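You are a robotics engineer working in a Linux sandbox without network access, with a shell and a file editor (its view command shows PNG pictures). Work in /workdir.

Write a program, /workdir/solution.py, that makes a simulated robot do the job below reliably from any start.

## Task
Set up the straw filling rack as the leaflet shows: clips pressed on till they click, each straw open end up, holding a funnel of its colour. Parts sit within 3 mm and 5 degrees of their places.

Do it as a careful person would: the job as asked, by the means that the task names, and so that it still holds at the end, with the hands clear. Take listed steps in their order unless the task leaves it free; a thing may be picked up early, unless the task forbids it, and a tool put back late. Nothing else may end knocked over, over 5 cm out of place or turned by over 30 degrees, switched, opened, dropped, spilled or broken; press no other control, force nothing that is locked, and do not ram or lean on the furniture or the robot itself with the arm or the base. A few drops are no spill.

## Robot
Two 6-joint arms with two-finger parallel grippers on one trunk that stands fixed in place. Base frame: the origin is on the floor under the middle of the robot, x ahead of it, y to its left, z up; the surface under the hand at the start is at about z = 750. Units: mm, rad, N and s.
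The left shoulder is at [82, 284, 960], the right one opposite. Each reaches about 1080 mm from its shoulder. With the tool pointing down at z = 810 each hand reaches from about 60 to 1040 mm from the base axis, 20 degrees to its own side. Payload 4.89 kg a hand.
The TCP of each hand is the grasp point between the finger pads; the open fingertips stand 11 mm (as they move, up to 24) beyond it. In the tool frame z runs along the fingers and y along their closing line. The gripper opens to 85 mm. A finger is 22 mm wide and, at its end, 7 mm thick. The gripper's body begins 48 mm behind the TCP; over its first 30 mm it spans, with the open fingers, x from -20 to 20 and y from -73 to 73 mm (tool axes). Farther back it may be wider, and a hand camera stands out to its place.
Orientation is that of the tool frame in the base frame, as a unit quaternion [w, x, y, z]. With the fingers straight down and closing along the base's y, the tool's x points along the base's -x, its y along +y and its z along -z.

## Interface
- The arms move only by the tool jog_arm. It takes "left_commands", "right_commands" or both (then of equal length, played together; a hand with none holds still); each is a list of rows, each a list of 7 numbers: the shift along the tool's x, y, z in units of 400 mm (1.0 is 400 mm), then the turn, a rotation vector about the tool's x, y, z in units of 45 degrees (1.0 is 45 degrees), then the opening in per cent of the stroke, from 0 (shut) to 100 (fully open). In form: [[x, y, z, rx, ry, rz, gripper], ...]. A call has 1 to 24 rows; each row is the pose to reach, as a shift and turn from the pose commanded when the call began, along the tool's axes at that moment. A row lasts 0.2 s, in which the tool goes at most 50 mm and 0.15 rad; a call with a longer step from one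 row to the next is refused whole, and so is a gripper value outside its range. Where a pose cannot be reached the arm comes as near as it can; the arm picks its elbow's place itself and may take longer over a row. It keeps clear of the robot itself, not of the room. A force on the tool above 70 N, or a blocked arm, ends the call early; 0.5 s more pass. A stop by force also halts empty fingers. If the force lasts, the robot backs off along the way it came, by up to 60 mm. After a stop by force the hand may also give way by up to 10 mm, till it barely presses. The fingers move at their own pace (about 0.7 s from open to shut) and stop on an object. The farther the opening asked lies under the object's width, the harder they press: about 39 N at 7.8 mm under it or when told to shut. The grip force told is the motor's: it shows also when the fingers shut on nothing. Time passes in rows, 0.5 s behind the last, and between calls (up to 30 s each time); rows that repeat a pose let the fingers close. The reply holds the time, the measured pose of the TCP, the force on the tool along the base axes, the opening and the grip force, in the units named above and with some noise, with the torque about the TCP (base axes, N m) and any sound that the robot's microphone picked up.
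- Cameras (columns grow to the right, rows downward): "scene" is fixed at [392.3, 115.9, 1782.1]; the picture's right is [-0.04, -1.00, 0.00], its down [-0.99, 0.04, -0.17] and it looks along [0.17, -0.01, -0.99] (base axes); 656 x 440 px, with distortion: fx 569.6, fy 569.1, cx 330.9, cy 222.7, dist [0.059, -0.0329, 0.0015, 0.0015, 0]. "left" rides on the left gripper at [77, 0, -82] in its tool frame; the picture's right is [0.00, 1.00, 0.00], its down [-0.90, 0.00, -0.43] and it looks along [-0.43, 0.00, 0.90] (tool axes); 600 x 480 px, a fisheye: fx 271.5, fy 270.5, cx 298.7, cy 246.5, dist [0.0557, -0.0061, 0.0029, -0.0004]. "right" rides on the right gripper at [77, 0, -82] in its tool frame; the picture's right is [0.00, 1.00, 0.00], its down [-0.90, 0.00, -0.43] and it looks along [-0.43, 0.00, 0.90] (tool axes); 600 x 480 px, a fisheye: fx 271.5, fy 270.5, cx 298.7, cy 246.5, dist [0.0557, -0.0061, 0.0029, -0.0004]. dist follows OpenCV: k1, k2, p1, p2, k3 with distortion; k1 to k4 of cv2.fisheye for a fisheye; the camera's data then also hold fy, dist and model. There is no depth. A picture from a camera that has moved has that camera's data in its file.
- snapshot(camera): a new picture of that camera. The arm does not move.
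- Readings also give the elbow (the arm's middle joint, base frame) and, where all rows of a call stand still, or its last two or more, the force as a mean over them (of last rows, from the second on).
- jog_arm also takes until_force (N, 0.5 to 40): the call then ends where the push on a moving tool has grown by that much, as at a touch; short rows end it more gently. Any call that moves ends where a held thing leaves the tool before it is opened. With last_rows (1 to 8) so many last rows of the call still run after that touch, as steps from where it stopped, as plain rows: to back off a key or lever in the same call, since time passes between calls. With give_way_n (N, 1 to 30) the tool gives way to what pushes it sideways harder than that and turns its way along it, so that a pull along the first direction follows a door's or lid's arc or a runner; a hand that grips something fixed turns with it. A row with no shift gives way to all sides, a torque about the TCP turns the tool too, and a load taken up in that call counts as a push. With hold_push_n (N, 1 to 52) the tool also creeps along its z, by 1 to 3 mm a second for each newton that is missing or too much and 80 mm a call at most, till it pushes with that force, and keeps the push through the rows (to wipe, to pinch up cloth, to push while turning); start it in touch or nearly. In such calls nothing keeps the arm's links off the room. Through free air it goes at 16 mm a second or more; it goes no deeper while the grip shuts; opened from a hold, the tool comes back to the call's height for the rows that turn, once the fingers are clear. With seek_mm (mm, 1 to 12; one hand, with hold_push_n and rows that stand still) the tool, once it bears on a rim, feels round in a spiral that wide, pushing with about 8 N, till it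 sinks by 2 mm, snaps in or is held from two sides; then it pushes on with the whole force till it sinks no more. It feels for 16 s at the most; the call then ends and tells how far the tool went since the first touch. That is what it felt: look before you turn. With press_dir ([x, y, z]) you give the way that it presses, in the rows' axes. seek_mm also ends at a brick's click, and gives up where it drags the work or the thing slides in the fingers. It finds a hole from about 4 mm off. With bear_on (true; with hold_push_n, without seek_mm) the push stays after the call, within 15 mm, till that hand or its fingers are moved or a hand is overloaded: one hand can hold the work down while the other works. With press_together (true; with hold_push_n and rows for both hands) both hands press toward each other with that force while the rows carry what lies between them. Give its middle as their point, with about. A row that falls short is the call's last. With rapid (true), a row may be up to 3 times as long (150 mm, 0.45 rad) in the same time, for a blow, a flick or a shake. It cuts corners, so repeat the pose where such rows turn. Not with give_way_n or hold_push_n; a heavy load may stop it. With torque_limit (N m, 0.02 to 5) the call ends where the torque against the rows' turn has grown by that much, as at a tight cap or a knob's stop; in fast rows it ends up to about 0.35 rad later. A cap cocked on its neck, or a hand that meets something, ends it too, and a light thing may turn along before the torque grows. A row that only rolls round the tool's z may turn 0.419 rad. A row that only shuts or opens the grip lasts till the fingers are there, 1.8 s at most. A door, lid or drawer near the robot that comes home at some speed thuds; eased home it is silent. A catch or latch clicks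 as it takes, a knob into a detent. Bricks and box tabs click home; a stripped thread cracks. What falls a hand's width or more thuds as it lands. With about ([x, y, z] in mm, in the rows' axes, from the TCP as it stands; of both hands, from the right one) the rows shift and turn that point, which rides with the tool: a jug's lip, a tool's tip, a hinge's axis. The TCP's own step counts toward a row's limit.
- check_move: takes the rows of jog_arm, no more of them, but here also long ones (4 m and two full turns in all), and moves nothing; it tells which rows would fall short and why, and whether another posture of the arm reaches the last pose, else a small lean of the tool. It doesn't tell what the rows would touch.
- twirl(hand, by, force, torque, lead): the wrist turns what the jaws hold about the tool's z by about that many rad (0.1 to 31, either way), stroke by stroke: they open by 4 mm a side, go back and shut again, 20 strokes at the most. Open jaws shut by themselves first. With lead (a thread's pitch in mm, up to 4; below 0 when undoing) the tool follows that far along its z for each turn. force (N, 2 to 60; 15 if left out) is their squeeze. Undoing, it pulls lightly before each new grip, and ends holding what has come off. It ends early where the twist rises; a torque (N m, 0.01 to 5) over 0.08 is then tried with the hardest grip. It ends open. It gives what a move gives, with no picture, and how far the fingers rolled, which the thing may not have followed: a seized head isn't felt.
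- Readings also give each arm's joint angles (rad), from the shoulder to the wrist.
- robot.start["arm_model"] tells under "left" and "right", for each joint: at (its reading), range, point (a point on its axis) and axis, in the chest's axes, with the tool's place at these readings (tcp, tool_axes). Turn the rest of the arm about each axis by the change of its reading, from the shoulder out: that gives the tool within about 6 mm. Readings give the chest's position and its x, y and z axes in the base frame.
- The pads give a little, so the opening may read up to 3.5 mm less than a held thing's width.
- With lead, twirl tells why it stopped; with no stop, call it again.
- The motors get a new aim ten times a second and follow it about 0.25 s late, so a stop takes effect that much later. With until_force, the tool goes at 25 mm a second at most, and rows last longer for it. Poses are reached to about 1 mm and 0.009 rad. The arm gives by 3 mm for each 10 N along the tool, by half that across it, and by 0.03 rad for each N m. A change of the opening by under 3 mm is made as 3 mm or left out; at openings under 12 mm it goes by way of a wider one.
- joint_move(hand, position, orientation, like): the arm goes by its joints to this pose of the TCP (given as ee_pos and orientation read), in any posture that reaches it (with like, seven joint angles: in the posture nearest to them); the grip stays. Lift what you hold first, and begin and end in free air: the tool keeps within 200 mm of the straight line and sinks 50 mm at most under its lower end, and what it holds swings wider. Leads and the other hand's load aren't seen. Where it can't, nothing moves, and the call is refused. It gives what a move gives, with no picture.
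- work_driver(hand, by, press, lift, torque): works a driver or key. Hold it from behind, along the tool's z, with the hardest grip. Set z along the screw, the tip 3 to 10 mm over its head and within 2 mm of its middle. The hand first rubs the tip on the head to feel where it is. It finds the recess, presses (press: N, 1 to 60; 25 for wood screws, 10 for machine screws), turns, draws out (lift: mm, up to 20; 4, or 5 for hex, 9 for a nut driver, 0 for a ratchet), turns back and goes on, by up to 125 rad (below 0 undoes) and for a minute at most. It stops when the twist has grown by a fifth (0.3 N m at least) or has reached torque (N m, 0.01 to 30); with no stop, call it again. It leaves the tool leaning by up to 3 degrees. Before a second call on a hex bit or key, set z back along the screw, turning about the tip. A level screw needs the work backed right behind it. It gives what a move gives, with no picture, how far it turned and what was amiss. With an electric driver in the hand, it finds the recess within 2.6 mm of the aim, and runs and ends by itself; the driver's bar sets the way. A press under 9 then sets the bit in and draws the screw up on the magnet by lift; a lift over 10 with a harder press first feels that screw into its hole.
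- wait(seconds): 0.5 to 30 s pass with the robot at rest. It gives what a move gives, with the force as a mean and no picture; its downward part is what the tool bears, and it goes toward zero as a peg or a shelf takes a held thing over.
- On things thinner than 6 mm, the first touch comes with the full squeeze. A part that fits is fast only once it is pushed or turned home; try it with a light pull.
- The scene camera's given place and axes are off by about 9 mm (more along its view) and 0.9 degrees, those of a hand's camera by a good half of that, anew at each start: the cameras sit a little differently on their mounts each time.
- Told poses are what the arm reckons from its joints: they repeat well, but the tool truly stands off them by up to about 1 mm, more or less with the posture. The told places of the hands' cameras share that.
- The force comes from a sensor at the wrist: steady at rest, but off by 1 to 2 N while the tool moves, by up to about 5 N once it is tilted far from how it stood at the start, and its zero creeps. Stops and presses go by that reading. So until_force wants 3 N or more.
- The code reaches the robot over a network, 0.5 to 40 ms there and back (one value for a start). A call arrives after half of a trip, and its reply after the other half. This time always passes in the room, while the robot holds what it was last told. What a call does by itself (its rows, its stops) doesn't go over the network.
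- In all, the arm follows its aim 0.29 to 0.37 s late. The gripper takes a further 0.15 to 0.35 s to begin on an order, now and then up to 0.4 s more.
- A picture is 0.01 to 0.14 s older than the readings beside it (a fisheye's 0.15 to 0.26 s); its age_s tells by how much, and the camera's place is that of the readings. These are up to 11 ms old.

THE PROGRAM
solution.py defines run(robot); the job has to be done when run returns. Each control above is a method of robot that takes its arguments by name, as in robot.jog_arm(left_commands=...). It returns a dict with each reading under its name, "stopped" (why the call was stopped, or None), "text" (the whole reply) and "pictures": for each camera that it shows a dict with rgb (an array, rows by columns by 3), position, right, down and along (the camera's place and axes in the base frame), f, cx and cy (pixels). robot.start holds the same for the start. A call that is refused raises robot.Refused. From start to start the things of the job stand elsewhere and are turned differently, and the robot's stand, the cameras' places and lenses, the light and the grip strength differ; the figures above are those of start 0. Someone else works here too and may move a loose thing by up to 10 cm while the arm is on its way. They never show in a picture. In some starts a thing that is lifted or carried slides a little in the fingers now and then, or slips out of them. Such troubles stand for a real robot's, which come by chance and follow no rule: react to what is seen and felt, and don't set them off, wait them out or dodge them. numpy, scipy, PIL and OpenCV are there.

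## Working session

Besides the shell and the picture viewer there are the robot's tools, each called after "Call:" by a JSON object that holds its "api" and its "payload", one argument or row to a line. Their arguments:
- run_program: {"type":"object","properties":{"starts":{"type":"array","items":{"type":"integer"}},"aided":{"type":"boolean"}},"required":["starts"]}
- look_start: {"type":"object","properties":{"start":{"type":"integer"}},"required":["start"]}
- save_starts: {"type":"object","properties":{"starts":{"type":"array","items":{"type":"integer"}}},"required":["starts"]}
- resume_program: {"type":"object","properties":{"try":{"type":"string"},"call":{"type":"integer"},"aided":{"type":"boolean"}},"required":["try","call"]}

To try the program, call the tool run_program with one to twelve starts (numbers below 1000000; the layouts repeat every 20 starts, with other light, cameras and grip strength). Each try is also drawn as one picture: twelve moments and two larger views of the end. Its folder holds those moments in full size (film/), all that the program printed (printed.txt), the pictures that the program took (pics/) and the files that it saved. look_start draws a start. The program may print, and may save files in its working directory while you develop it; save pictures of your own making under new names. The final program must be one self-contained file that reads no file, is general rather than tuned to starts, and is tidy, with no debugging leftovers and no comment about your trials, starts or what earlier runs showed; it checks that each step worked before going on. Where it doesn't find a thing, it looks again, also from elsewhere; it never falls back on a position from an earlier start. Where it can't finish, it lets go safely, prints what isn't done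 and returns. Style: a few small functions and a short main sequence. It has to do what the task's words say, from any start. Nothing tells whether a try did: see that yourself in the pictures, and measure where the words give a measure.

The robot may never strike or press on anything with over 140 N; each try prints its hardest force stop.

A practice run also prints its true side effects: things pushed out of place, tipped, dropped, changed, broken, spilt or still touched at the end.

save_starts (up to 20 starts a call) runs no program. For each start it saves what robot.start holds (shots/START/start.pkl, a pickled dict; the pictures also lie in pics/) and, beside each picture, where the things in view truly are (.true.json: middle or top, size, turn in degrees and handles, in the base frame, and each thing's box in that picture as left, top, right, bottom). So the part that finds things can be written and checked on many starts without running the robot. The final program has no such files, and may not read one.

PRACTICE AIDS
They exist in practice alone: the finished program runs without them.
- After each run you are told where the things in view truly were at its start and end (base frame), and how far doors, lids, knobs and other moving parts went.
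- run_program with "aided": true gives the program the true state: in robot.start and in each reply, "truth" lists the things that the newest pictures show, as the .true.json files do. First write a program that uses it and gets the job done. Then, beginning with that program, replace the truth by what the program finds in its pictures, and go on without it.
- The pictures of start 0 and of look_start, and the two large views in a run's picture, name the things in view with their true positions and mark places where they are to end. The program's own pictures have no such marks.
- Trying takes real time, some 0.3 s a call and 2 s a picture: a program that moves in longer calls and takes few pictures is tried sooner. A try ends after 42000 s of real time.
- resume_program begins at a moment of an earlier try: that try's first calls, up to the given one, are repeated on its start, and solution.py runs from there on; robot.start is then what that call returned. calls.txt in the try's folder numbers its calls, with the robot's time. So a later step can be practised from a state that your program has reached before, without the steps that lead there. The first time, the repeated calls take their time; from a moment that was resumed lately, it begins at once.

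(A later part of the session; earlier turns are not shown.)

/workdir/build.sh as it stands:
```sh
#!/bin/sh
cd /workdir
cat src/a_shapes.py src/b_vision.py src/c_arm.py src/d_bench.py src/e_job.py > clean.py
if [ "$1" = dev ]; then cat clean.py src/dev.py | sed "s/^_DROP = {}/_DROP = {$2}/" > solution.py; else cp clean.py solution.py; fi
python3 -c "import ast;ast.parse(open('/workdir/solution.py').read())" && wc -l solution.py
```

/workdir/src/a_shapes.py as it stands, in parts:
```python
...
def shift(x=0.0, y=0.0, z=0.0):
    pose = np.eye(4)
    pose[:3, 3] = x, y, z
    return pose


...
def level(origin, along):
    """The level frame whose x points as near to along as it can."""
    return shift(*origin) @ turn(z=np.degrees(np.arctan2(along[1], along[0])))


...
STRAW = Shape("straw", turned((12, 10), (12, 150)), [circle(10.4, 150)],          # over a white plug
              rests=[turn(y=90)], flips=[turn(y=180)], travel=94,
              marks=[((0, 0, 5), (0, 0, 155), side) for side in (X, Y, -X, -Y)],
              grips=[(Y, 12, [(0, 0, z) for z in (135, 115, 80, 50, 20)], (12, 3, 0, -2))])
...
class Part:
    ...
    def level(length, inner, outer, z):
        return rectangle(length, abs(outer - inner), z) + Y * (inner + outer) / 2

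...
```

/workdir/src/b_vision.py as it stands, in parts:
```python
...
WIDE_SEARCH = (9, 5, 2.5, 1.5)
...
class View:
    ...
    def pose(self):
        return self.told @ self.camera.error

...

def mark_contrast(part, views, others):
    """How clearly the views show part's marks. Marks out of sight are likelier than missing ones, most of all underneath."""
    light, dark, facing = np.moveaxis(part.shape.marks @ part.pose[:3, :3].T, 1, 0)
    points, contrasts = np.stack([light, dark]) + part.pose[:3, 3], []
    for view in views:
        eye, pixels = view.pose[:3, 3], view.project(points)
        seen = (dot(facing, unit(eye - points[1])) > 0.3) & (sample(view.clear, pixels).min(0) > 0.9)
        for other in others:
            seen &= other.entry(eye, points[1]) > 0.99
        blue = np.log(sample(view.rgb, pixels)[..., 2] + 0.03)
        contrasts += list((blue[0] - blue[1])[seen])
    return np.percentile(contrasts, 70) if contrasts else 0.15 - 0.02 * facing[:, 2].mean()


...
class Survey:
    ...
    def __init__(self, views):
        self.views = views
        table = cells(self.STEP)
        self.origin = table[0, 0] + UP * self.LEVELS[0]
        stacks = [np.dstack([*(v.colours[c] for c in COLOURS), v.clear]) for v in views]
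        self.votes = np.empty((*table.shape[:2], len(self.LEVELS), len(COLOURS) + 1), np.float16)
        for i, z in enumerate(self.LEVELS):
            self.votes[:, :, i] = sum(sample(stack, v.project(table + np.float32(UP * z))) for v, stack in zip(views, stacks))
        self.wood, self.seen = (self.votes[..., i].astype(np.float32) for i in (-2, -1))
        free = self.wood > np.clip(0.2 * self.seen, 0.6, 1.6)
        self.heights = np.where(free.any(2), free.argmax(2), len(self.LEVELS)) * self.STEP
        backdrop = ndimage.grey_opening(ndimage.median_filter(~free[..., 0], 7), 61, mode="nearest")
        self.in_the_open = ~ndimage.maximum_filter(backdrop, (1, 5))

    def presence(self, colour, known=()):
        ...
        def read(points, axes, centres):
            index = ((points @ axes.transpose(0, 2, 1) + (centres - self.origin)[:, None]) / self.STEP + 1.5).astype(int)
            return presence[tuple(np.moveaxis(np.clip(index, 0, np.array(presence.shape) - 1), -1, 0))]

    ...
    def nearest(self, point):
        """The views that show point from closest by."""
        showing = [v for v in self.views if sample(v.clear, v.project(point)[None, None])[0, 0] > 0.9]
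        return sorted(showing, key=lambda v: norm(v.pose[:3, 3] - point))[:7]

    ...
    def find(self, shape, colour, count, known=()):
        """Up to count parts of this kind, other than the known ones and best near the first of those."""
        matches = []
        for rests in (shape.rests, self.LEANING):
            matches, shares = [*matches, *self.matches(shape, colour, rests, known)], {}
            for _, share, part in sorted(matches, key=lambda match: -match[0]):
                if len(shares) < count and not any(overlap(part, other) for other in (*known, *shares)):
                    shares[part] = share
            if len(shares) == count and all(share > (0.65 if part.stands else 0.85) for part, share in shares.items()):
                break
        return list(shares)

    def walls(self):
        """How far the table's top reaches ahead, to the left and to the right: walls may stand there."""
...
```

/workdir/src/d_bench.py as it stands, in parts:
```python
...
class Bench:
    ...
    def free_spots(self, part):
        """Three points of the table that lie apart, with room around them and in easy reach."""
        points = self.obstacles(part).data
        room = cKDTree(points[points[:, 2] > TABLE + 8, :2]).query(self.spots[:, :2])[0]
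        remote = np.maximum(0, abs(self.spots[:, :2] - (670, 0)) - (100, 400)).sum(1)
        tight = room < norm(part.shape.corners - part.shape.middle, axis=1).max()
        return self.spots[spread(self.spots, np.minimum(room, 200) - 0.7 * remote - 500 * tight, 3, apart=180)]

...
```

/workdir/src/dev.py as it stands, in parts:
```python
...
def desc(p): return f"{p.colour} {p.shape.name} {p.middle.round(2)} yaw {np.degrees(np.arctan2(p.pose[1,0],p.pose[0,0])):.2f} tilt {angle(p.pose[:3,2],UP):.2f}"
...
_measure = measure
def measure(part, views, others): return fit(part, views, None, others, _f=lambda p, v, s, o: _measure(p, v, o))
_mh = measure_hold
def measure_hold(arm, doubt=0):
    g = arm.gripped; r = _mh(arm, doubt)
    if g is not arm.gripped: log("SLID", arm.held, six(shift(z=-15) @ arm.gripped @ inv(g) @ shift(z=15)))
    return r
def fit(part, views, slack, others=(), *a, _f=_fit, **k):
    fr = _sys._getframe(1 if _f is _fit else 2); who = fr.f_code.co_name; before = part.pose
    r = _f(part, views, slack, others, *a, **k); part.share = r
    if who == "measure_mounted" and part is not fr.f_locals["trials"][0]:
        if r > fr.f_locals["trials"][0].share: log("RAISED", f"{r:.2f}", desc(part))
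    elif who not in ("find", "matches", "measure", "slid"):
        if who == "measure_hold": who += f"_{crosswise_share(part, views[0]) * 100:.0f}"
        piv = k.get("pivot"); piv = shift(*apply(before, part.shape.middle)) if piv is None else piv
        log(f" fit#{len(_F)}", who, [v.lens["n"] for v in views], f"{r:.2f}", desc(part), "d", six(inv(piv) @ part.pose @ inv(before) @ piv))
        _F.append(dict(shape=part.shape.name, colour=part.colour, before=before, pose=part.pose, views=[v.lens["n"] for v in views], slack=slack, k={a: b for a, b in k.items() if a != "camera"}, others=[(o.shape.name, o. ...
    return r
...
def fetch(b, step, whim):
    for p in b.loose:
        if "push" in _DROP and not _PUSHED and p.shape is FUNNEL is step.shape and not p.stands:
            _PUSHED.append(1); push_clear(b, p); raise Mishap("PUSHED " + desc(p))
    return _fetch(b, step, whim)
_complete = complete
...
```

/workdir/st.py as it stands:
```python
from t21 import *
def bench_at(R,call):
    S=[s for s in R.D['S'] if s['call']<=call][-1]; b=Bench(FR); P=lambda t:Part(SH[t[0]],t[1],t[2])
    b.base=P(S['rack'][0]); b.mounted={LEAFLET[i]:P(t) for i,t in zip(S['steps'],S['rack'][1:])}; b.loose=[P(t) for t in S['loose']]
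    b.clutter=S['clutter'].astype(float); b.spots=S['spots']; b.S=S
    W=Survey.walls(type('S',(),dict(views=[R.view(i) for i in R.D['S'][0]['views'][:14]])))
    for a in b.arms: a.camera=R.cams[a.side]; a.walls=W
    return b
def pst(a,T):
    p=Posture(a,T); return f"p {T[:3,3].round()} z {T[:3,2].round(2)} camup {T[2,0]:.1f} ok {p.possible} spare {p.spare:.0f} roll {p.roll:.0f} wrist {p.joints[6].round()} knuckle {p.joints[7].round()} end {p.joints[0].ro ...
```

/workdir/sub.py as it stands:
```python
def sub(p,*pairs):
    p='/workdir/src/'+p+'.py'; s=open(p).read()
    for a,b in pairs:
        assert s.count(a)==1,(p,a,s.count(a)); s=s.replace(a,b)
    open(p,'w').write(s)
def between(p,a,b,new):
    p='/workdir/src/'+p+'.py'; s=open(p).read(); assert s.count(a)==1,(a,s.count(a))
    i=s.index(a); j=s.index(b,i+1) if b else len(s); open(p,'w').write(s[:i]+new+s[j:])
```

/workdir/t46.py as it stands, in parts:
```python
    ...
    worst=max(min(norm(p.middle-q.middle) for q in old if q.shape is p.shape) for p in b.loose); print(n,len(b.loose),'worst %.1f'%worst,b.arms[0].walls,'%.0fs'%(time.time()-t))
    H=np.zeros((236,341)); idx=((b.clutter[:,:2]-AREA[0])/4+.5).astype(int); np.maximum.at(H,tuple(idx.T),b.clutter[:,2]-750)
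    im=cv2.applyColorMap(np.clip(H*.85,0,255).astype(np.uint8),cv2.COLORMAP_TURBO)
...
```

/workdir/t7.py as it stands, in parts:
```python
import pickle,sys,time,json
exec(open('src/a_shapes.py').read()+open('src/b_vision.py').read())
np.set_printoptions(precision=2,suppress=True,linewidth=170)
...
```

View /workdir/v/a.png

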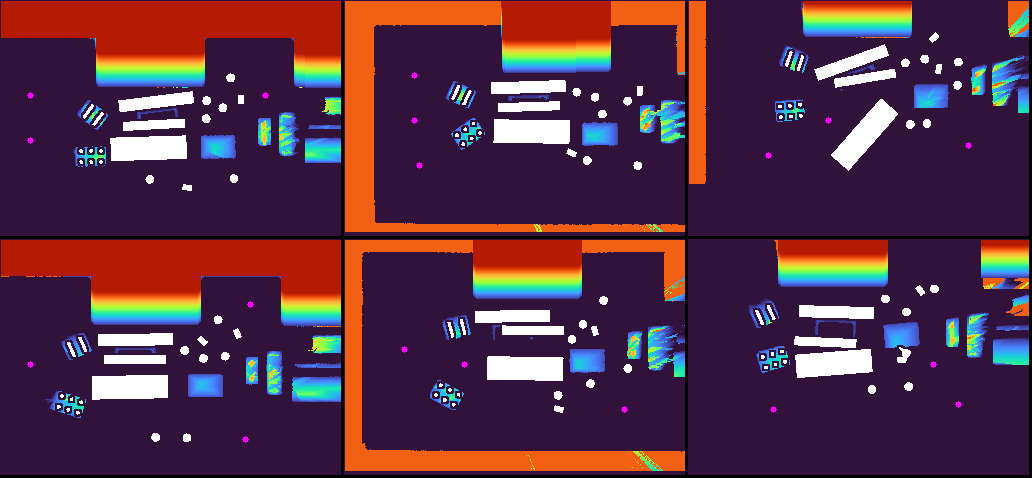

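```bash
cd /workdir && python3 - <<'E'
from sub import *
sub('b_vision',('''        backdrop = ndimage.grey_opening(ndimage.median_filter(~free[..., 0], 7), 61, mode="nearest")
        self.in_the_open = ~ndimage.maximum_filter(backdrop, (1, 5))
''','''        hidden = np.pad(ndimage.median_filter(~free[..., 0], 7), 40, "edge")
        backdrop = ndimage.maximum_filter(ndimage.minimum_filter(hidden, 61), (61, 65))          # hides a wide area
        self.in_the_open = ~backdrop[40:-40, 40:-40]
'''))
sub('d_bench',('Three points of the table','Four points of the table'),('3, apart=180','4, apart=260'))
s=open('t46.py').read()
s=s.replace("    H=np.zeros","""    for p in b.loose:
        q=min((q for q in old if q.shape is p.shape),key=lambda q:norm(p.middle-q.middle))
        if norm(p.middle-q.middle)>2 or not p.stands and len(p.shape.flips)<2: print('    ',desc(p),'|',desc(q))
    H=np.zeros""")
open('t46.py','w').write(s)
E
(timeout 575 python3 t46.py 23_40 23_63 23_59 > v/o1.txt 2>&1 &  timeout 575 python3 t46.py 21_44 23_38 21_55 > v/o2.txt 2>&1; wait); cat v/o1.txt v/o2.txt; python3 -c "
import cv2,numpy as np;cv2.imwrite('v/a.png',np.vstack([cv2.imread('v/a23_40.png'),cv2.imread('v/a21_44.png')]))"
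```

```text
23_40 18 worst 7.0 [ 992.  752. 1040.] 86s
     yellow straw [494.05 317.23 823.4 ] yaw 120.98 tilt 0.11 | yellow straw [494.05 317.23 828.91] yaw 109.49 tilt 0.15
     green straw [538.14 317.57 827.38] yaw 117.71 tilt 0.06 | green straw [538.15 317.57 831.73] yaw -172.72 tilt 0.07
     green straw [493.97 357.19 830.23] yaw 93.61 tilt 0.06 | green straw [493.97 357.21 837.23] yaw 28.04 tilt 0.09
   b2.6 u0.4 u0.4 p4.4 c2.4 c3.8 s0.5 s1.0 s0.1 s6.3 s1.6 s1.9 f0.1 f0.3 f0.3 f0.4 f0.2 f0.2
23_63 18 worst 6.6 [1040.  600. 1040.] 90s
     red straw [565.37 244.49 830.12] yaw 144.44 tilt 0.19 | red straw [565.38 244.51 836.7 ] yaw 95.51 tilt 0.15
     red straw [624.57 236.74 831.13] yaw 133.43 tilt 0.33 | red straw [624.57 236.68 836.69] yaw -34.12 tilt 0.11
     yellow straw [610.76 178.75 836.24] yaw 0.59 tilt 0.13 | yellow straw [610.76 178.75 831.74] yaw -68.99 tilt 0.09
   b3.7 u1.6 u2.0 p3.2 c2.9 c5.3 s0.9 s1.5 s0.2 s1.8 s0.4 s2.8 f0.4 f1.8 f0.2 f0.2 f0.2 f0.2
23_59 18 worst 0.3 [1144.  696. 1040.] 71s
   b3.7 u0.6 u1.8 p3.7 c2.4 c2.3 s0.6 s0.7 s0.2 s0.9 s0.3 s0.7 f1.0 f1.1 f0.4 f0.8 f0.2 f1.0
21_44 18 worst 15.7 [ 992.  800. 1040.] 74s
     red straw [500.9  435.53 836.99] yaw -73.88 tilt 0.04 | red straw [500.89 435.53 829.54] yaw 27.00 tilt 0.07
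     red straw [470.85 487.13 836.75] yaw 112.59 tilt 0.17 | red straw [470.9  487.19 821.09] yaw 145.06 tilt 0.53
     yellow straw [446.76 410.63 831.41] yaw 112.40 tilt 0.11 | yellow straw [446.77 410.63 834.04] yaw -11.74 tilt 0.05
     green straw [458.89 448.74 830.39] yaw 35.83 tilt 0.07 | green straw [458.89 448.74 836.87] yaw 137.09 tilt 0.07
   b3.6 u0.8 u1.6 p3.2 c2.6 c3.9 s0.6 s1.5 s1.8 s2.3 s0.6 s1.2 f0.1 f0.6 f0.3 f0.5 f0.2 f0.2
23_38 18 worst 0.9 [1088.  648. 1040.] 70s
   b3.6 u1.0 u3.8 p0.6 c3.7 c5.6 s0.4 s0.6 s0.2 s0.5 s0.4 s0.7 f0.1 f0.2 f0.7 f0.8 f0.2 f0.4
21_55 18 worst 2.1 [1136.  752. 1040.] 108s
     red straw [627.28 410.52 833.59] yaw -88.45 tilt 0.06 | red straw [627.28 410.53 831.45] yaw -117.12 tilt 0.13
     green funnel [ 692.35 -141.1   760.34] yaw -141.82 tilt 69.04 | green funnel [ 692.38 -141.07  760.3 ] yaw -132.92 tilt 69.11
   b3.6 u1.2 u2.7 p3.2 c6.0 c8.5 s0.6 s0.7 s0.1 s0.5 s0.2 s1.0 f0.2 f0.8 f0.2 f2.0 f1.0 f5.3
```

View /workdir/v/a.png

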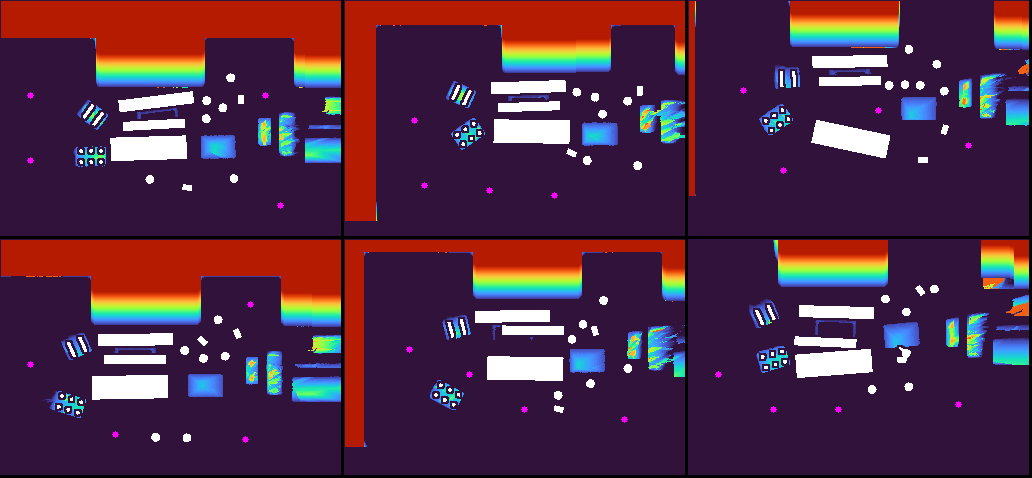

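```bash
cd /workdir && python3 - <<'E'
from sub import *
between('b_vision','def measure(part','def mark_contrast(','''def measure(part, views, others):
    """Fits a part that rests on something, as standing straight if the views allow it."""
    others, loosely = [o for o in others if o is not part], (3, 3, 3, 5, 5, 5)
    if part.shape is STRAW:                                 # its sides match wherever its ends are
        trials = [replace(part, pose=part.pose @ shift(z=z)) for z in range(-21, 22, 7)]
        part.pose = max(trials, key=lambda trial: fit(trial, views, loosely, others, reaches=WIDE_SEARCH)).pose
    straight = replace(part, pose=level(part.middle, part.pose[:3, 0]) @ shift(*-part.shape.middle))
    as_straight = fit(straight, views, (3, 3, 2, 0.1, 0.1, 5), others, reaches=WIDE_SEARCH) if part.stands else -1
    share = fit(part, views, loosely, others, reaches=WIDE_SEARCH)
    if as_straight > share - 0.1:
        share, part.pose = as_straight, straight.pose
    return share


''')
sub('b_vision',('''                break
        return list(shares)
''','''                break
        for part in shares:
            measure(part, self.nearest(part.middle), known)
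        return list(shares)
'''))
sub('dev',('''    fr = _sys._getframe(1 if _f is _fit else 2); who''','''    fr = _sys._getframe(1 if _f is _fit else 2); who'''),('"matches", "measure"','"matches", "<lambda>", "measure"'))
E
(timeout 575 python3 t46.py 23_40 23_63 > v/o1.txt 2>&1 &  timeout 575 python3 t46.py 21_44 21_55 > v/o2.txt 2>&1; wait); cat v/o1.txt v/o2.txt; ./build.sh dev '"clip":.3,"straw":.25,"funnel":.15,"upright":.5,"well bar":.2,"guide plate":.2'
```

```text
23_40 18 worst 9.0 [ 992.  752. 1040.] 93s
     red straw [538.18 357.49 836.8 ] yaw -2.02 tilt 0.01 | red straw [538.17 357.48 827.76] yaw -88.65 tilt 0.08
     yellow straw [494.13 317.23 837.  ] yaw 120.98 tilt 0.07 | yellow straw [494.05 317.23 828.91] yaw 109.49 tilt 0.15
     green straw [538.2  317.52 836.78] yaw 117.71 tilt 0.06 | green straw [538.15 317.57 831.73] yaw -172.72 tilt 0.07
   b2.5 u0.4 u0.4 p4.3 c2.3 c3.7 s0.6 s0.6 s0.1 s3.3 s0.7 s1.3 f0.1 f0.3 f0.3 f0.3 f0.1 f0.1
23_63 18 worst 8.0 [1040.  600. 1040.] 99s
     yellow straw [610.79 178.73 836.3 ] yaw -60.29 tilt 0.05 | yellow straw [610.76 178.75 831.74] yaw -68.99 tilt 0.09
     green straw [588.04 211.69 836.6 ] yaw -162.15 tilt 0.05 | green straw [587.99 211.71 828.58] yaw 151.93 tilt 0.10
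   b3.7 u1.6 u2.8 p3.0 c2.9 c5.2 s0.5 s0.7 s0.2 s1.9 s0.4 s1.6 f0.4 f2.1 f0.2 f0.2 f0.2 f0.2
21_44 18 worst 15.6 [ 992.  800. 1040.] 82s
     red straw [500.9  435.54 837.  ] yaw -73.88 tilt 0.02 | red straw [500.89 435.53 829.54] yaw 27.00 tilt 0.07
     red straw [470.84 487.1  836.67] yaw 112.59 tilt 0.05 | red straw [470.9  487.19 821.09] yaw 145.06 tilt 0.53
     yellow straw [446.79 410.6  836.43] yaw 112.40 tilt 0.03 | yellow straw [446.77 410.63 834.04] yaw -11.74 tilt 0.05
     green straw [488.76 397.44 836.63] yaw 120.01 tilt 0.04 | green straw [488.74 397.44 830.75] yaw -9.59 tilt 0.17
   b3.6 u0.8 u1.6 p3.2 c2.6 c3.9 s0.6 s1.5 s0.9 s2.3 s0.3 s1.0 f0.1 f0.6 f0.2 f0.5 f0.2 f0.2
21_55 18 worst 5.5 [1136.  752. 1040.] 99s
     red straw [627.51 410.51 836.99] yaw 70.07 tilt 0.09 | red straw [627.28 410.53 831.45] yaw -117.12 tilt 0.13
     green straw [693.09 346.54 836.77] yaw -168.78 tilt 0.04 | green straw [693.07 346.53 833.53] yaw -39.09 tilt 0.13
     green funnel [ 692.34 -141.07  760.3 ] yaw -129.41 tilt 69.08 | green funnel [ 692.38 -141.07  760.3 ] yaw -132.92 tilt 69.11
   b3.6 u1.2 u2.7 p3.1 c6.0 c6.6 s0.5 s0.6 s0.1 s0.6 s0.1 s0.6 f0.1 f0.7 f0.2 f1.9 f1.0 f5.3
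1511 solution.py
```

```bash
cd /workdir && ls && cat build.sh && wc -l src/*.py solution.py && ls runs 2>/dev/null | tail -5
```

```text
build.sh
cal0.pkl
clean.py
dims.py
dv.py
e1.py
e2.py
e3.py
e4.py
e5.py
e6.py
e7.py
geo.py
lg.py
lib0.py
lst.py
mont.py
pics
runs
shots
sm.py
solution.py
src
src_016
src_017
src_022
st.py
start0
sub.py
t1.py
t10.py
t11.py
t12.py
t13.py
t14.py
t15.py
t16.py
t17.py
t18.py
t19.py
t2.py
t20.py
t21.py
t22.py
t23.py
t24.py
t25.py
t26.py
t27.py
t28.py
t29.py
t3.py
t30.py
t31.py
t32.py
t33.py
t34.py
t35.py
t36.py
t37.py
t38.py
t39.py
t4.py
t40.py
t41.py
t42.py
t43.py
t44.py
t45.py
t46.py
t5.py
t6.py
t7.py
t8.py
t9.py
v
#!/bin/sh
cd /workdir
cat src/a_shapes.py src/b_vision.py src/c_arm.py src/d_bench.py src/e_job.py > clean.py
if [ "$1" = dev ]; then cat clean.py src/dev.py | sed "s/^_DROP = {}/_DROP = {$2}/" > solution.py; else cp clean.py solution.py; fi
python3 -c "import ast;ast.parse(open('/workdir/solution.py').read())" && wc -l solution.py
   264 src/a_shapes.py
   387 src/b_vision.py
   149 src/c_arm.py
   200 src/d_bench.py
   100 src/dev.py
   411 src/e_job.py
  1511 solution.py
  3022 total
023_start38
023_start40
023_start49
023_start59
023_start63
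```

```bash
cd /workdir && cat src/e_job.py
```

```text
# ---------------------------------------------------------------- planning

@dataclass
class Plan:
    """Which arm takes a part by what grip, and the part's poses as it is taken and put."""
    cost: float
    arm: Arm = None
    width: float = None
    grip: np.ndarray = None
    start: np.ndarray = None
    goal: np.ndarray = None


@lru_cache(None)
def grips(shape):
    """The ways to hold shape, the plainest first: cost, width and the tool's pose in the part's frame."""
    ways, skin = [], shape.skin[::len(shape.skin) // 700 + 1]
    for lean, (rank, (closing, width, pinches, depths)) in product(sorted(range(-168, 181, 12), key=abs), enumerate(shape.grips)):
        pointing, solids = -Y if closing is Z else -Z, gripper(width + 7)
        pad = list(product(np.linspace(-8.5, 8.5, 9), [width / 2 - 0.4], fingertip(width) - np.arange(2.5, 30)))
        for (order, pinch), depth in product(enumerate(pinches), depths):
            grip = (frame(np.c_[np.cross(closing, pointing), closing, pointing], pinch)
                    @ turn(y=lean) @ shift(z=depth - fingertip(width)))
            bites = min(solid.distance(apply(grip, pad)).min() for solid in shape.solids) < 0
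            if bites and min(solid.distance(apply(inv(grip), skin)).min() for solid in solids) > 3:
                hidden = 2 * ramp(-apply(inv(grip), shape.feet)[:, 0].max(), 5, 45)
                ways.append((1.5 * rank + 0.3 * order + (depths[0] - depth) / 3 + hidden, width, grip))
    return ways


def spun(shape, pose, cost=0.0):
    """The poses that leave a part of this shape the same, each with that cost."""
    return [(cost, pose @ spin) for spin in shape.spins]


def best_pose(arm, options, grip, width, rise, obstacles, limit=np.inf, margin=3.0):
    """Of the (cost, pose) options for a part, the one where the hand has it easiest, if that costs less than limit."""
    tools = np.array([pose for _, pose in options]) @ grip
    tilts, body = np.arccos(np.clip(-tools[:, 2, 2], -1, 1)), gripper_points(round(width + FINGER_ROOM))
    costs = np.array([cost for cost, _ in options]) + tilts + tilts ** 2 + 3 * abs(tools[:, 2, 1])
    lowest = tools[:, 2, 3] + (tools[:, 2, :3] @ np.r_[body, gripper_points(round(width))].T).min(1)
    costs[(tilts > 1.55 - 0.05 * margin) | (lowest < TABLE + margin / 2)] = np.inf
    best = np.inf, None
    for i in np.argsort(costs):
        if costs[i] >= min(best[0], limit):
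            break
        postures = [Posture(arm, pose) for pose in (tools[i], shift(z=rise) @ tools[i], tools[i] @ shift(z=-45))]
        cost = costs[i] + abs(postures[0].roll) / 500 + ramp(postures[1].spare, 200, 0) ** 2 / 2
        if all(posture.possible for posture in postures) and cost < min(best[0], limit):
            gap = min(clearance(arm, shift(z=up) @ tools[i] @ shift(z=-back), body, obstacles)
                      for back, up in ((0, 0), (25, 0), (45, 25), (45, 70)))
            cost += 3 * ramp(gap, 20, 2) ** 2
            if gap > margin and cost < min(best[0], limit):
                best = cost, options[i][1]
    return best


def choose(bench, part, goals, obstacles, limit=np.inf, whim=0):
    """The best plan for bringing part to one of the (cost, pose) goals; with whim, others get their turn."""
    shape, best = part.shape, Plan(limit)
    starts = spun(shape, shift(z=max(0, TABLE - apply(part.pose, shape.corners)[:, 2].min())) @ part.pose)
    for (cost, width, grip), arm in product(grips(shape), bench.arms):
        cost += whim * RANDOM.random()
        taking, start = best_pose(arm, starts, grip, width, shape.travel + 30, obstacles, best.cost - cost)
        if taking < np.inf:
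            putting, goal = best_pose(arm, goals, grip, width, shape.travel + 25, obstacles, best.cost - cost - taking)
            if putting < np.inf:
                best = Plan(cost + taking + putting, arm, width, grip, start, goal)
    return best


# ---------------------------------------------------------------- picking

def inspect(bench, part):
    """Looks at part from four sides, to see which way round it lies."""
    axis = min(part.pose[:3, :3].T, key=lambda v: abs(v[2]))
    arm, yaw = bench.arm_for(part.middle), np.degrees(np.arctan2(axis[1], axis[0])) % 90
    views = [view for a, aside in product((yaw, yaw - 90), (115, 200))
             for view in bench.study(arm, hand_pose(part.middle, a), [part.middle], aside)]
    if measure(part, views, bench.parts) < 0.35:
        raise Mishap(f"the {part} is not where it was")
    part.pose = max((part.pose @ flip for flip in part.shape.flips),
                    key=lambda pose: mark_contrast(replace(part, pose=pose), views, bench.rack))
    measure(part, views, bench.parts)


def pick(bench, part, plan):
    """Measures the part from close by, grips it and lifts it."""
    arm, part.pose = plan.arm, plan.start
    views = bench.study(arm, part.pose @ plan.grip, [apply(part.pose @ plan.grip, 15 * Z)])
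    if measure(part, views, bench.parts) < 0.4:
        raise Mishap(f"the {part} is not where it was")
    arm.set_opening(plan.width + FINGER_ROOM)
    bench.travel(arm, arm.within_reach(part.pose @ plan.grip @ shift(z=-45)))
    views.append(arm.look())
    measure(part, views, bench.parts)
    in_sight = len(visible_edges(part, views[-1], bench.parts)[0]) > 30
    if in_sight and fit(part, views[-1:], (0.2, 0.2, 0.05, 0.01, 0.01, 0.2), bench.parts) < 0.35:
        raise Mishap(f"the {part} has been moved")
    tool = part.pose @ plan.grip
    arm.move(tool @ shift(z=-28))
    if arm.creep(arm.line(arm.aim, tool, 2.5)) and norm(arm.pose[:3, 3] - tool[:3, 3]) > 3:
        raise Mishap(f"the fingers met something on the way to the {part}")
    arm.set_opening(plan.width - (2.5 if part.shape.round else 8))
    if arm.squeeze < 9:
        arm.set_opening(arm.asked - 3.2)
    if arm.squeeze < 4 or abs(arm.opening - plan.width) > 4.5:
        raise Mishap(f"the fingers missed the {part}")
    arm.held = part
    arm.hold = arm.gripped = between_pads(inv(arm.pose) @ part.pose, plan.grip)
    arm.move(*[shift(*move) @ arm.aim for move in bench.way_out(part)], step=8)


def between_pads(hold, grip):
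    """The part's pose in the tool's frame once the pads have centred it and laid it flat."""
    error = hold @ grip
    return shift(error[0, 3], 0, error[2, 3]) @ turn(y=rotvec(error)[1]) @ inv(grip)


def measure_hold(arm, doubt=0):
    """Sees how the part sits in the fingers; tells whether it has slid, which doubt makes likelier."""
    part, view, pivot, gripped = arm.held, arm.look(), arm.pose @ shift(z=15), arm.pose @ arm.gripped

    def slid(sunk, swung):
        trial = replace(part, pose=shift(z=-sunk) @ pivot @ turn(y=swung) @ inv(pivot) @ gripped)
        fit(trial, [view], (0.4, 0.3, 1.2, 0.3, 3, 0.3), pivot=pivot, reaches=WIDE_SEARCH)
        change = inv(pivot) @ trial.pose @ inv(gripped) @ pivot
        return crosswise_share(trial, view) - 0.02 * (norm(change[:3, 3]) + norm(rotvec(change))), trial.pose

    part.pose = gripped
    fit(part, [view], (0.4, 0.3, 0.5, 0.15, 0.3, 0.2), pivot=pivot)
    arm.hold, unmoved = inv(arm.pose) @ part.pose, crosswise_share(part, view)
    if unmoved < 0.4 + 0.03 * doubt:
        share, pose = max((slid(*start) for start in product((0, 5, 10), (0, -6, 6))), key=lambda pair: pair[0])
        if share > unmoved + 0.22:
            arm.hold = arm.gripped = inv(arm.pose) @ pose
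            return True
    return False


def best_push(arm, part, obstacles):
    """The stroke of the closed fingertips that takes part farthest from the obstacles."""
    points, body = apply(part.pose, part.shape.skin[::10]), gripper_points(0)
    low = np.r_[part.middle[:2], points[:, 2].min() + 10]

    def rated(heading, yaw, *lean):
        way = turn(z=heading)[:3, 0]
        behind = low + way * (((points - low) @ way).min() - 18)
        first = hand_pose(behind, yaw, np.r_[lean, -1]) @ shift(z=-fingertip(0))
        stroke = [shift(*move) @ first for move in (60 * UP, 0 * way, 30 * way, 60 * way)]
        room = [obstacles.query(points + distance * way)[0].min() for distance in (0, 15, 30, 45)]
        free = min(room) > min(3, room[0] - 1) and all(
            Posture(arm, pose).possible and clearance(arm, pose, body, obstacles) > 3 for pose in stroke)
        return free * room[-1] / (2 + norm(lean)), stroke

    limits = np.array([180, 180, 0.7, 0.7])
    merit, stroke = max((rated(*draw) for draw in RANDOM.uniform(-limits, limits, (1500, 4))), key=lambda pair: pair[0])
    if not merit:
        raise Mishap(f"the fingers cannot get at the {part}")
    return stroke


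def push_clear(bench, part):
    """Pushes a part that cannot be gripped out into the open."""
    arm = bench.arm_for(part.middle)
    above, first, _, last = best_push(arm, part, bench.obstacles(part))
    bench.travel(arm, above)
    arm.set_opening(0)
    arm.creep(arm.line(above, first, 3) + arm.line(first, last, 3), force=6)
    arm.move(arm.within_reach(arm.aim @ shift(z=-60)), step=10)


def fetch(bench, step, whim):
    """Picks up a part for step; gives the arm that holds it."""
    parts = [p for p in bench.loose if p.shape is step.shape and p.colour == step.colour]
    if not parts:
        raise Mishap(f"no {step} is in sight")
    seats = spun(step.shape, bench.seat(step)[0])
    part = min(parts, key=lambda p: (not bench.on_rack(p), choose(bench, p, seats, bench.obstacles(p), whim=whim).cost))
    bench.sought = part
    if len(part.shape.flips) > 1 and not (part.shape is STRAW and part.stands):
        inspect(bench, part)
    plan = choose(bench, part, seats, bench.obstacles(part), whim=whim)
    if plan.arm:
        measure_seat(bench, plan.arm, step, plan.goal @ plan.grip)
        pick(bench, part, plan)
        return plan.arm
    places = [(cost + whim * RANDOM.random(), pose) for cost, pose in resting_places(bench, step, part)]
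    plan = choose(bench, part, places, bench.obstacles(part), whim=whim)
    if not plan.arm:
        push_clear(bench, part)
        raise Mishap(f"the {part} had to be pushed into the open")
    pick(bench, part, plan)
    measure_hold(plan.arm)
    set_down(bench, plan.arm, places)
    raise Mishap(f"the {part} had to be laid down for a better grip")


# ---------------------------------------------------------------- placing

# Where to try when a part catches: mm along the pads and across them.
FEELING = np.array([(0, 0), (1, 0.4), (-1, -0.4), (-0.4, 1), (0.4, -1), (2.1, 0), (-2.1, 0), (0.8, 1.7), (-0.8, -1.7),
                    (1.6, -1.3), (-1.6, 1.3), (3.2, 0), (-3.2, 0), (4.4, 0), (-4.4, 0)])


def measure_seat(bench, arm, step, tool):
    """Measures the rack around step's place, with the hand upright but turned like tool; gives the views taken."""
    seat, bearers = bench.seat(step)
    views = bench.study(arm, swing(tool[:3, 2], -UP) @ tool, apply(seat, step.shape.feet + Z * step.shape.travel))
    if not bench.track_base(views):
        raise Mishap("the rack is not where it was")
    for part in bearers:
        measure_mounted(part, views, bench.rack)
    return views


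def measure_mounted(part, views, rack):
    """Corrects the pose of a part on the rack if the views show it there and no higher; tells whether they do."""
    lean, others = {BAR: 0.1, PLATE: 0.3, FUNNEL: 3}.get(part.shape, 1), [p for p in rack if p is not part]
    trials = [replace(part, pose=shift(z=rise) @ part.pose) for rise in (0, 7, 14)]
    shares = [fit(trial, views, (1, 1, 1, lean, lean, 0.7), others, reaches=(8, 4, 2.5, 1.5)) for trial in trials]
    seen = shares[0] > max(0.45, max(shares) - 0.1)
    if seen:
        part.pose = trials[0].pose
    return seen


def slide_in(arm, shape, seat):
    """Lowers the held part from over its seat, slowly where it may catch; gives the height left."""
    heights = [shape.travel + 3.0]
    while heights[-1] > -12:
        heights.append(heights[-1] - (0.8 if any(-4 < heights[-1] - h < 6 for h in (-9, 0, 14, shape.travel)) else 3.5))
    tools = [seat @ shift(z=h) @ inv(arm.hold) for h in heights]
    arm.settle(tools[0], apply(arm.hold, shape.feet))
    if not arm.creep(tools[1:]):
        arm.move(tools[0], step=8)
        raise Mishap(f"the {arm.held} found nothing to rest on")
    return (inv(seat) @ arm.held.pose)[2, 3]


def handiest(bench, arm, options):
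    """The pose among options in which the held part is best put down."""
    rise, obstacles = arm.held.shape.travel + 12, bench.obstacles(arm.held)
    _, pose = best_pose(arm, options, inv(arm.hold), arm.opening, rise, obstacles, margin=1)
    if pose is None:
        raise Mishap(f"the {arm.held} cannot be put down as it is held")
    return pose


def insert(bench, arm, step):
    """Brings the held part over its place and slides it in, feeling around if it catches."""
    shape = step.shape
    measure_hold(arm)
    seat = handiest(bench, arm, spun(shape, bench.seat(step)[0]))
    bench.travel(arm, arm.within_reach(seat @ shift(z=shape.travel + 35) @ inv(arm.hold)))
    entry, at_entry, misses, catches = 0 * Z, True, 0, []
    for _ in range(len(FEELING) + 3):
        misses = 0 if measure_hold(arm, misses) else misses % len(FEELING)
        closing = arm.hold[1, :3]
        aside = FEELING[misses] @ np.array([np.cross(closing, Z), closing])
        entry, lean = (aside, 0 * Z) if at_entry else (entry, 1.3 * aside)
        aim = (handiest(bench, arm, [(0, seat)]) @ shift(*entry + shape.travel * Z)
               @ swing(Z, lean + shape.travel * Z) @ shift(z=-shape.travel))
        above = aim @ shift(z=shape.travel + 8) @ inv(arm.hold)
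        arm.move(above, step=8)
        height = slide_in(arm, shape, aim)
        if height < 7.5 and arm.pose[2, 3] < max(catches, default=np.inf) - 4:
            return
        catches.append(arm.pose[2, 3])
        at_entry, misses = height > shape.travel - 30, misses + 1
        arm.move(above, step=8)
    raise Mishap(f"the {step} does not go into its place")


def press_home(bench, step):
    """Pushes step's clip down with the closed fingertips till it clicks."""
    top, across = apply(bench.seat(step)[0], Z * CLIP.height), bench.base.pose[:3, 1]
    arm = bench.arm_for(top)
    touch = hand_pose(top + UP * fingertip(0), np.degrees(np.arctan(across[1] / across[0])))
    bench.travel(arm, shift(z=35) @ touch)
    arm.set_opening(0)
    arm.creep(arm.line(arm.aim, shift(z=-2) @ touch, 1.6))
    for force in (15, 25, 35, 44, 52, 52):
        arm.follow([arm.aim] * 10, hold_push_n=force)
        if "snap" in arm.text or "click" in arm.text:
            break
    else:
        print(f"the {step} was pressed hard, but no click was heard")
    arm.follow([shift(z=height) @ arm.aim for height in (5, 10, 20, 35, 50, 50, 50)])
    arm.set_opening(FULLY_OPEN)


def let_go(arm):
    """Opens the fingers and draws them back."""
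    arm.held = None
    if arm.squeeze > 2:
        arm.set_opening(arm.opening + FINGER_ROOM)
    arm.move(arm.within_reach(arm.aim @ shift(z=-40)), step=10)


def resting_places(bench, step, part):
    """The (cost, pose) options for laying part on a free spot, rated by how easily it is mounted from there."""
    shape, obstacles, options = part.shape, bench.obstacles(part), []
    seats, rests = spun(shape, bench.seat(step)[0]), [*shape.rests, *shape.flips[1:], part.pose]
    for spot, rest, yaw in product(bench.free_spots(part), rests, range(0, 360, 45)):
        pose = turn(z=yaw) @ frame(rest[:3, :3], 0 * Z) @ shift(*-shape.middle)
        pose = shift(*spot - UP * apply(pose, shape.corners)[:, 2].min()) @ pose
        cost = 22 - 14 * min(pose[2, 2], 0.3)
        if pose[2, 2] > -0.5:
            cost = choose(bench, replace(part, pose=pose), seats, obstacles, limit=cost).cost
        may_topple = abs(pose[2, 2]) > 0.5 and shape.height > 40
        for fall in (0, 8):
            options += spun(shape, shift(z=fall) @ pose, cost + 12 * may_topple + 1.5 * fall)[::6 if shape.round else 1]
    return options


def set_down(bench, arm, places):
    """Lays the held part on the table, at the handiest of these places."""
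    tool = handiest(bench, arm, places) @ inv(arm.hold)
    bench.travel(arm, shift(z=35) @ tool)
    arm.creep(arm.line(arm.aim, shift(z=-3) @ tool, 1.2))
    let_go(arm)


def misplacement(bench, step, part):
    """How far part is from its place on the base: mm and degrees."""
    error = inv(bench.base.pose @ shift(step.x, 0, step.z)) @ part.pose
    askew = 0 if step.shape.round else angle(abs(error[:3, 0]), X)
    return norm(apply(error, step.shape.middle) - step.shape.middle), max(angle(error[:3, 2], Z), askew)


def is_seated(bench, step):
    """Looks whether step's part sits in its place; it counts as mounted only then."""
    part = bench.mounted[step] = Part(step.shape, step.colour, bench.seat(step)[0])
    seated, arm = False, bench.arm_for(part.top)
    try:
        seen = measure_mounted(part, measure_seat(bench, arm, step, arm.aim), bench.rack)
        off, askew = misplacement(bench, step, part)
        seated = seen and off < 3 and askew < 5
    finally:
        if not seated:
            del bench.mounted[step]
    return seated


# ---------------------------------------------------------------- the job

def free_hands(bench, step):
    """Lays down what is held and draws back a hand that is down among the things."""
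    for arm in bench.arms:
        if arm.held:
            set_down(bench, arm, resting_places(bench, step, arm.held))
        elif not is_free(arm, arm.pose, arm.body(), bench.obstacles(None)):
            let_go(arm)


def recover(bench, step):
    """Frees the hands and looks at everything anew, step's place too."""
    free_hands(bench, step)
    bench.mounted.pop(step, None)
    near = np.r_[bench.sought.middle[:2] + RANDOM.uniform(-40, 40, 2), TABLE]
    views = bench.overview(jitter=True) + bench.all_round(bench.arm_for(near), near)
    bench.take_stock(views)
    if is_seated(bench, step):
        bench.take_stock(views)


def mount(bench, step, whim):
    """Puts step's part in its place, unless it is there, and checks that it sits right."""
    if step not in bench.mounted:
        arm = fetch(bench, step, whim)
        insert(bench, arm, step)
        bench.loose.remove(arm.held)
        bench.mounted[step] = arm.held
        let_go(arm)
    if step.shape is CLIP:
        press_home(bench, step)
    if not is_seated(bench, step):
        raise Mishap(f"the {step} does not sit right")


def complete(bench, step):
    """Does step, starting over after each mishap; tells whether it got done."""
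    for attempt in range(15):
        try:
            if attempt:
                recover(bench, step)
            mount(bench, step, whim=np.clip(2 * attempt - 2, 0, 8))
            return True
        except Mishap as mishap:
            print(mishap)
    return False


def run(robot):
    bench = Bench(robot)
    last_look = [step for step in LEAFLET if step.shape is FUNNEL]
    try:
        bench.take_stock(bench.calibrate())
        for step in LEAFLET + last_look:
            if not complete(bench, step) and step not in last_look:
                break
        free_hands(bench, step)
        for arm in bench.arms:
            bench.travel(arm, arm.home)
    except Mishap as mishap:
        print(mishap)
    missing = [str(step) for step in LEAFLET if step not in bench.mounted]
    print("Not in place: " + ", ".join(missing) if missing else "The rack is set up.")
```

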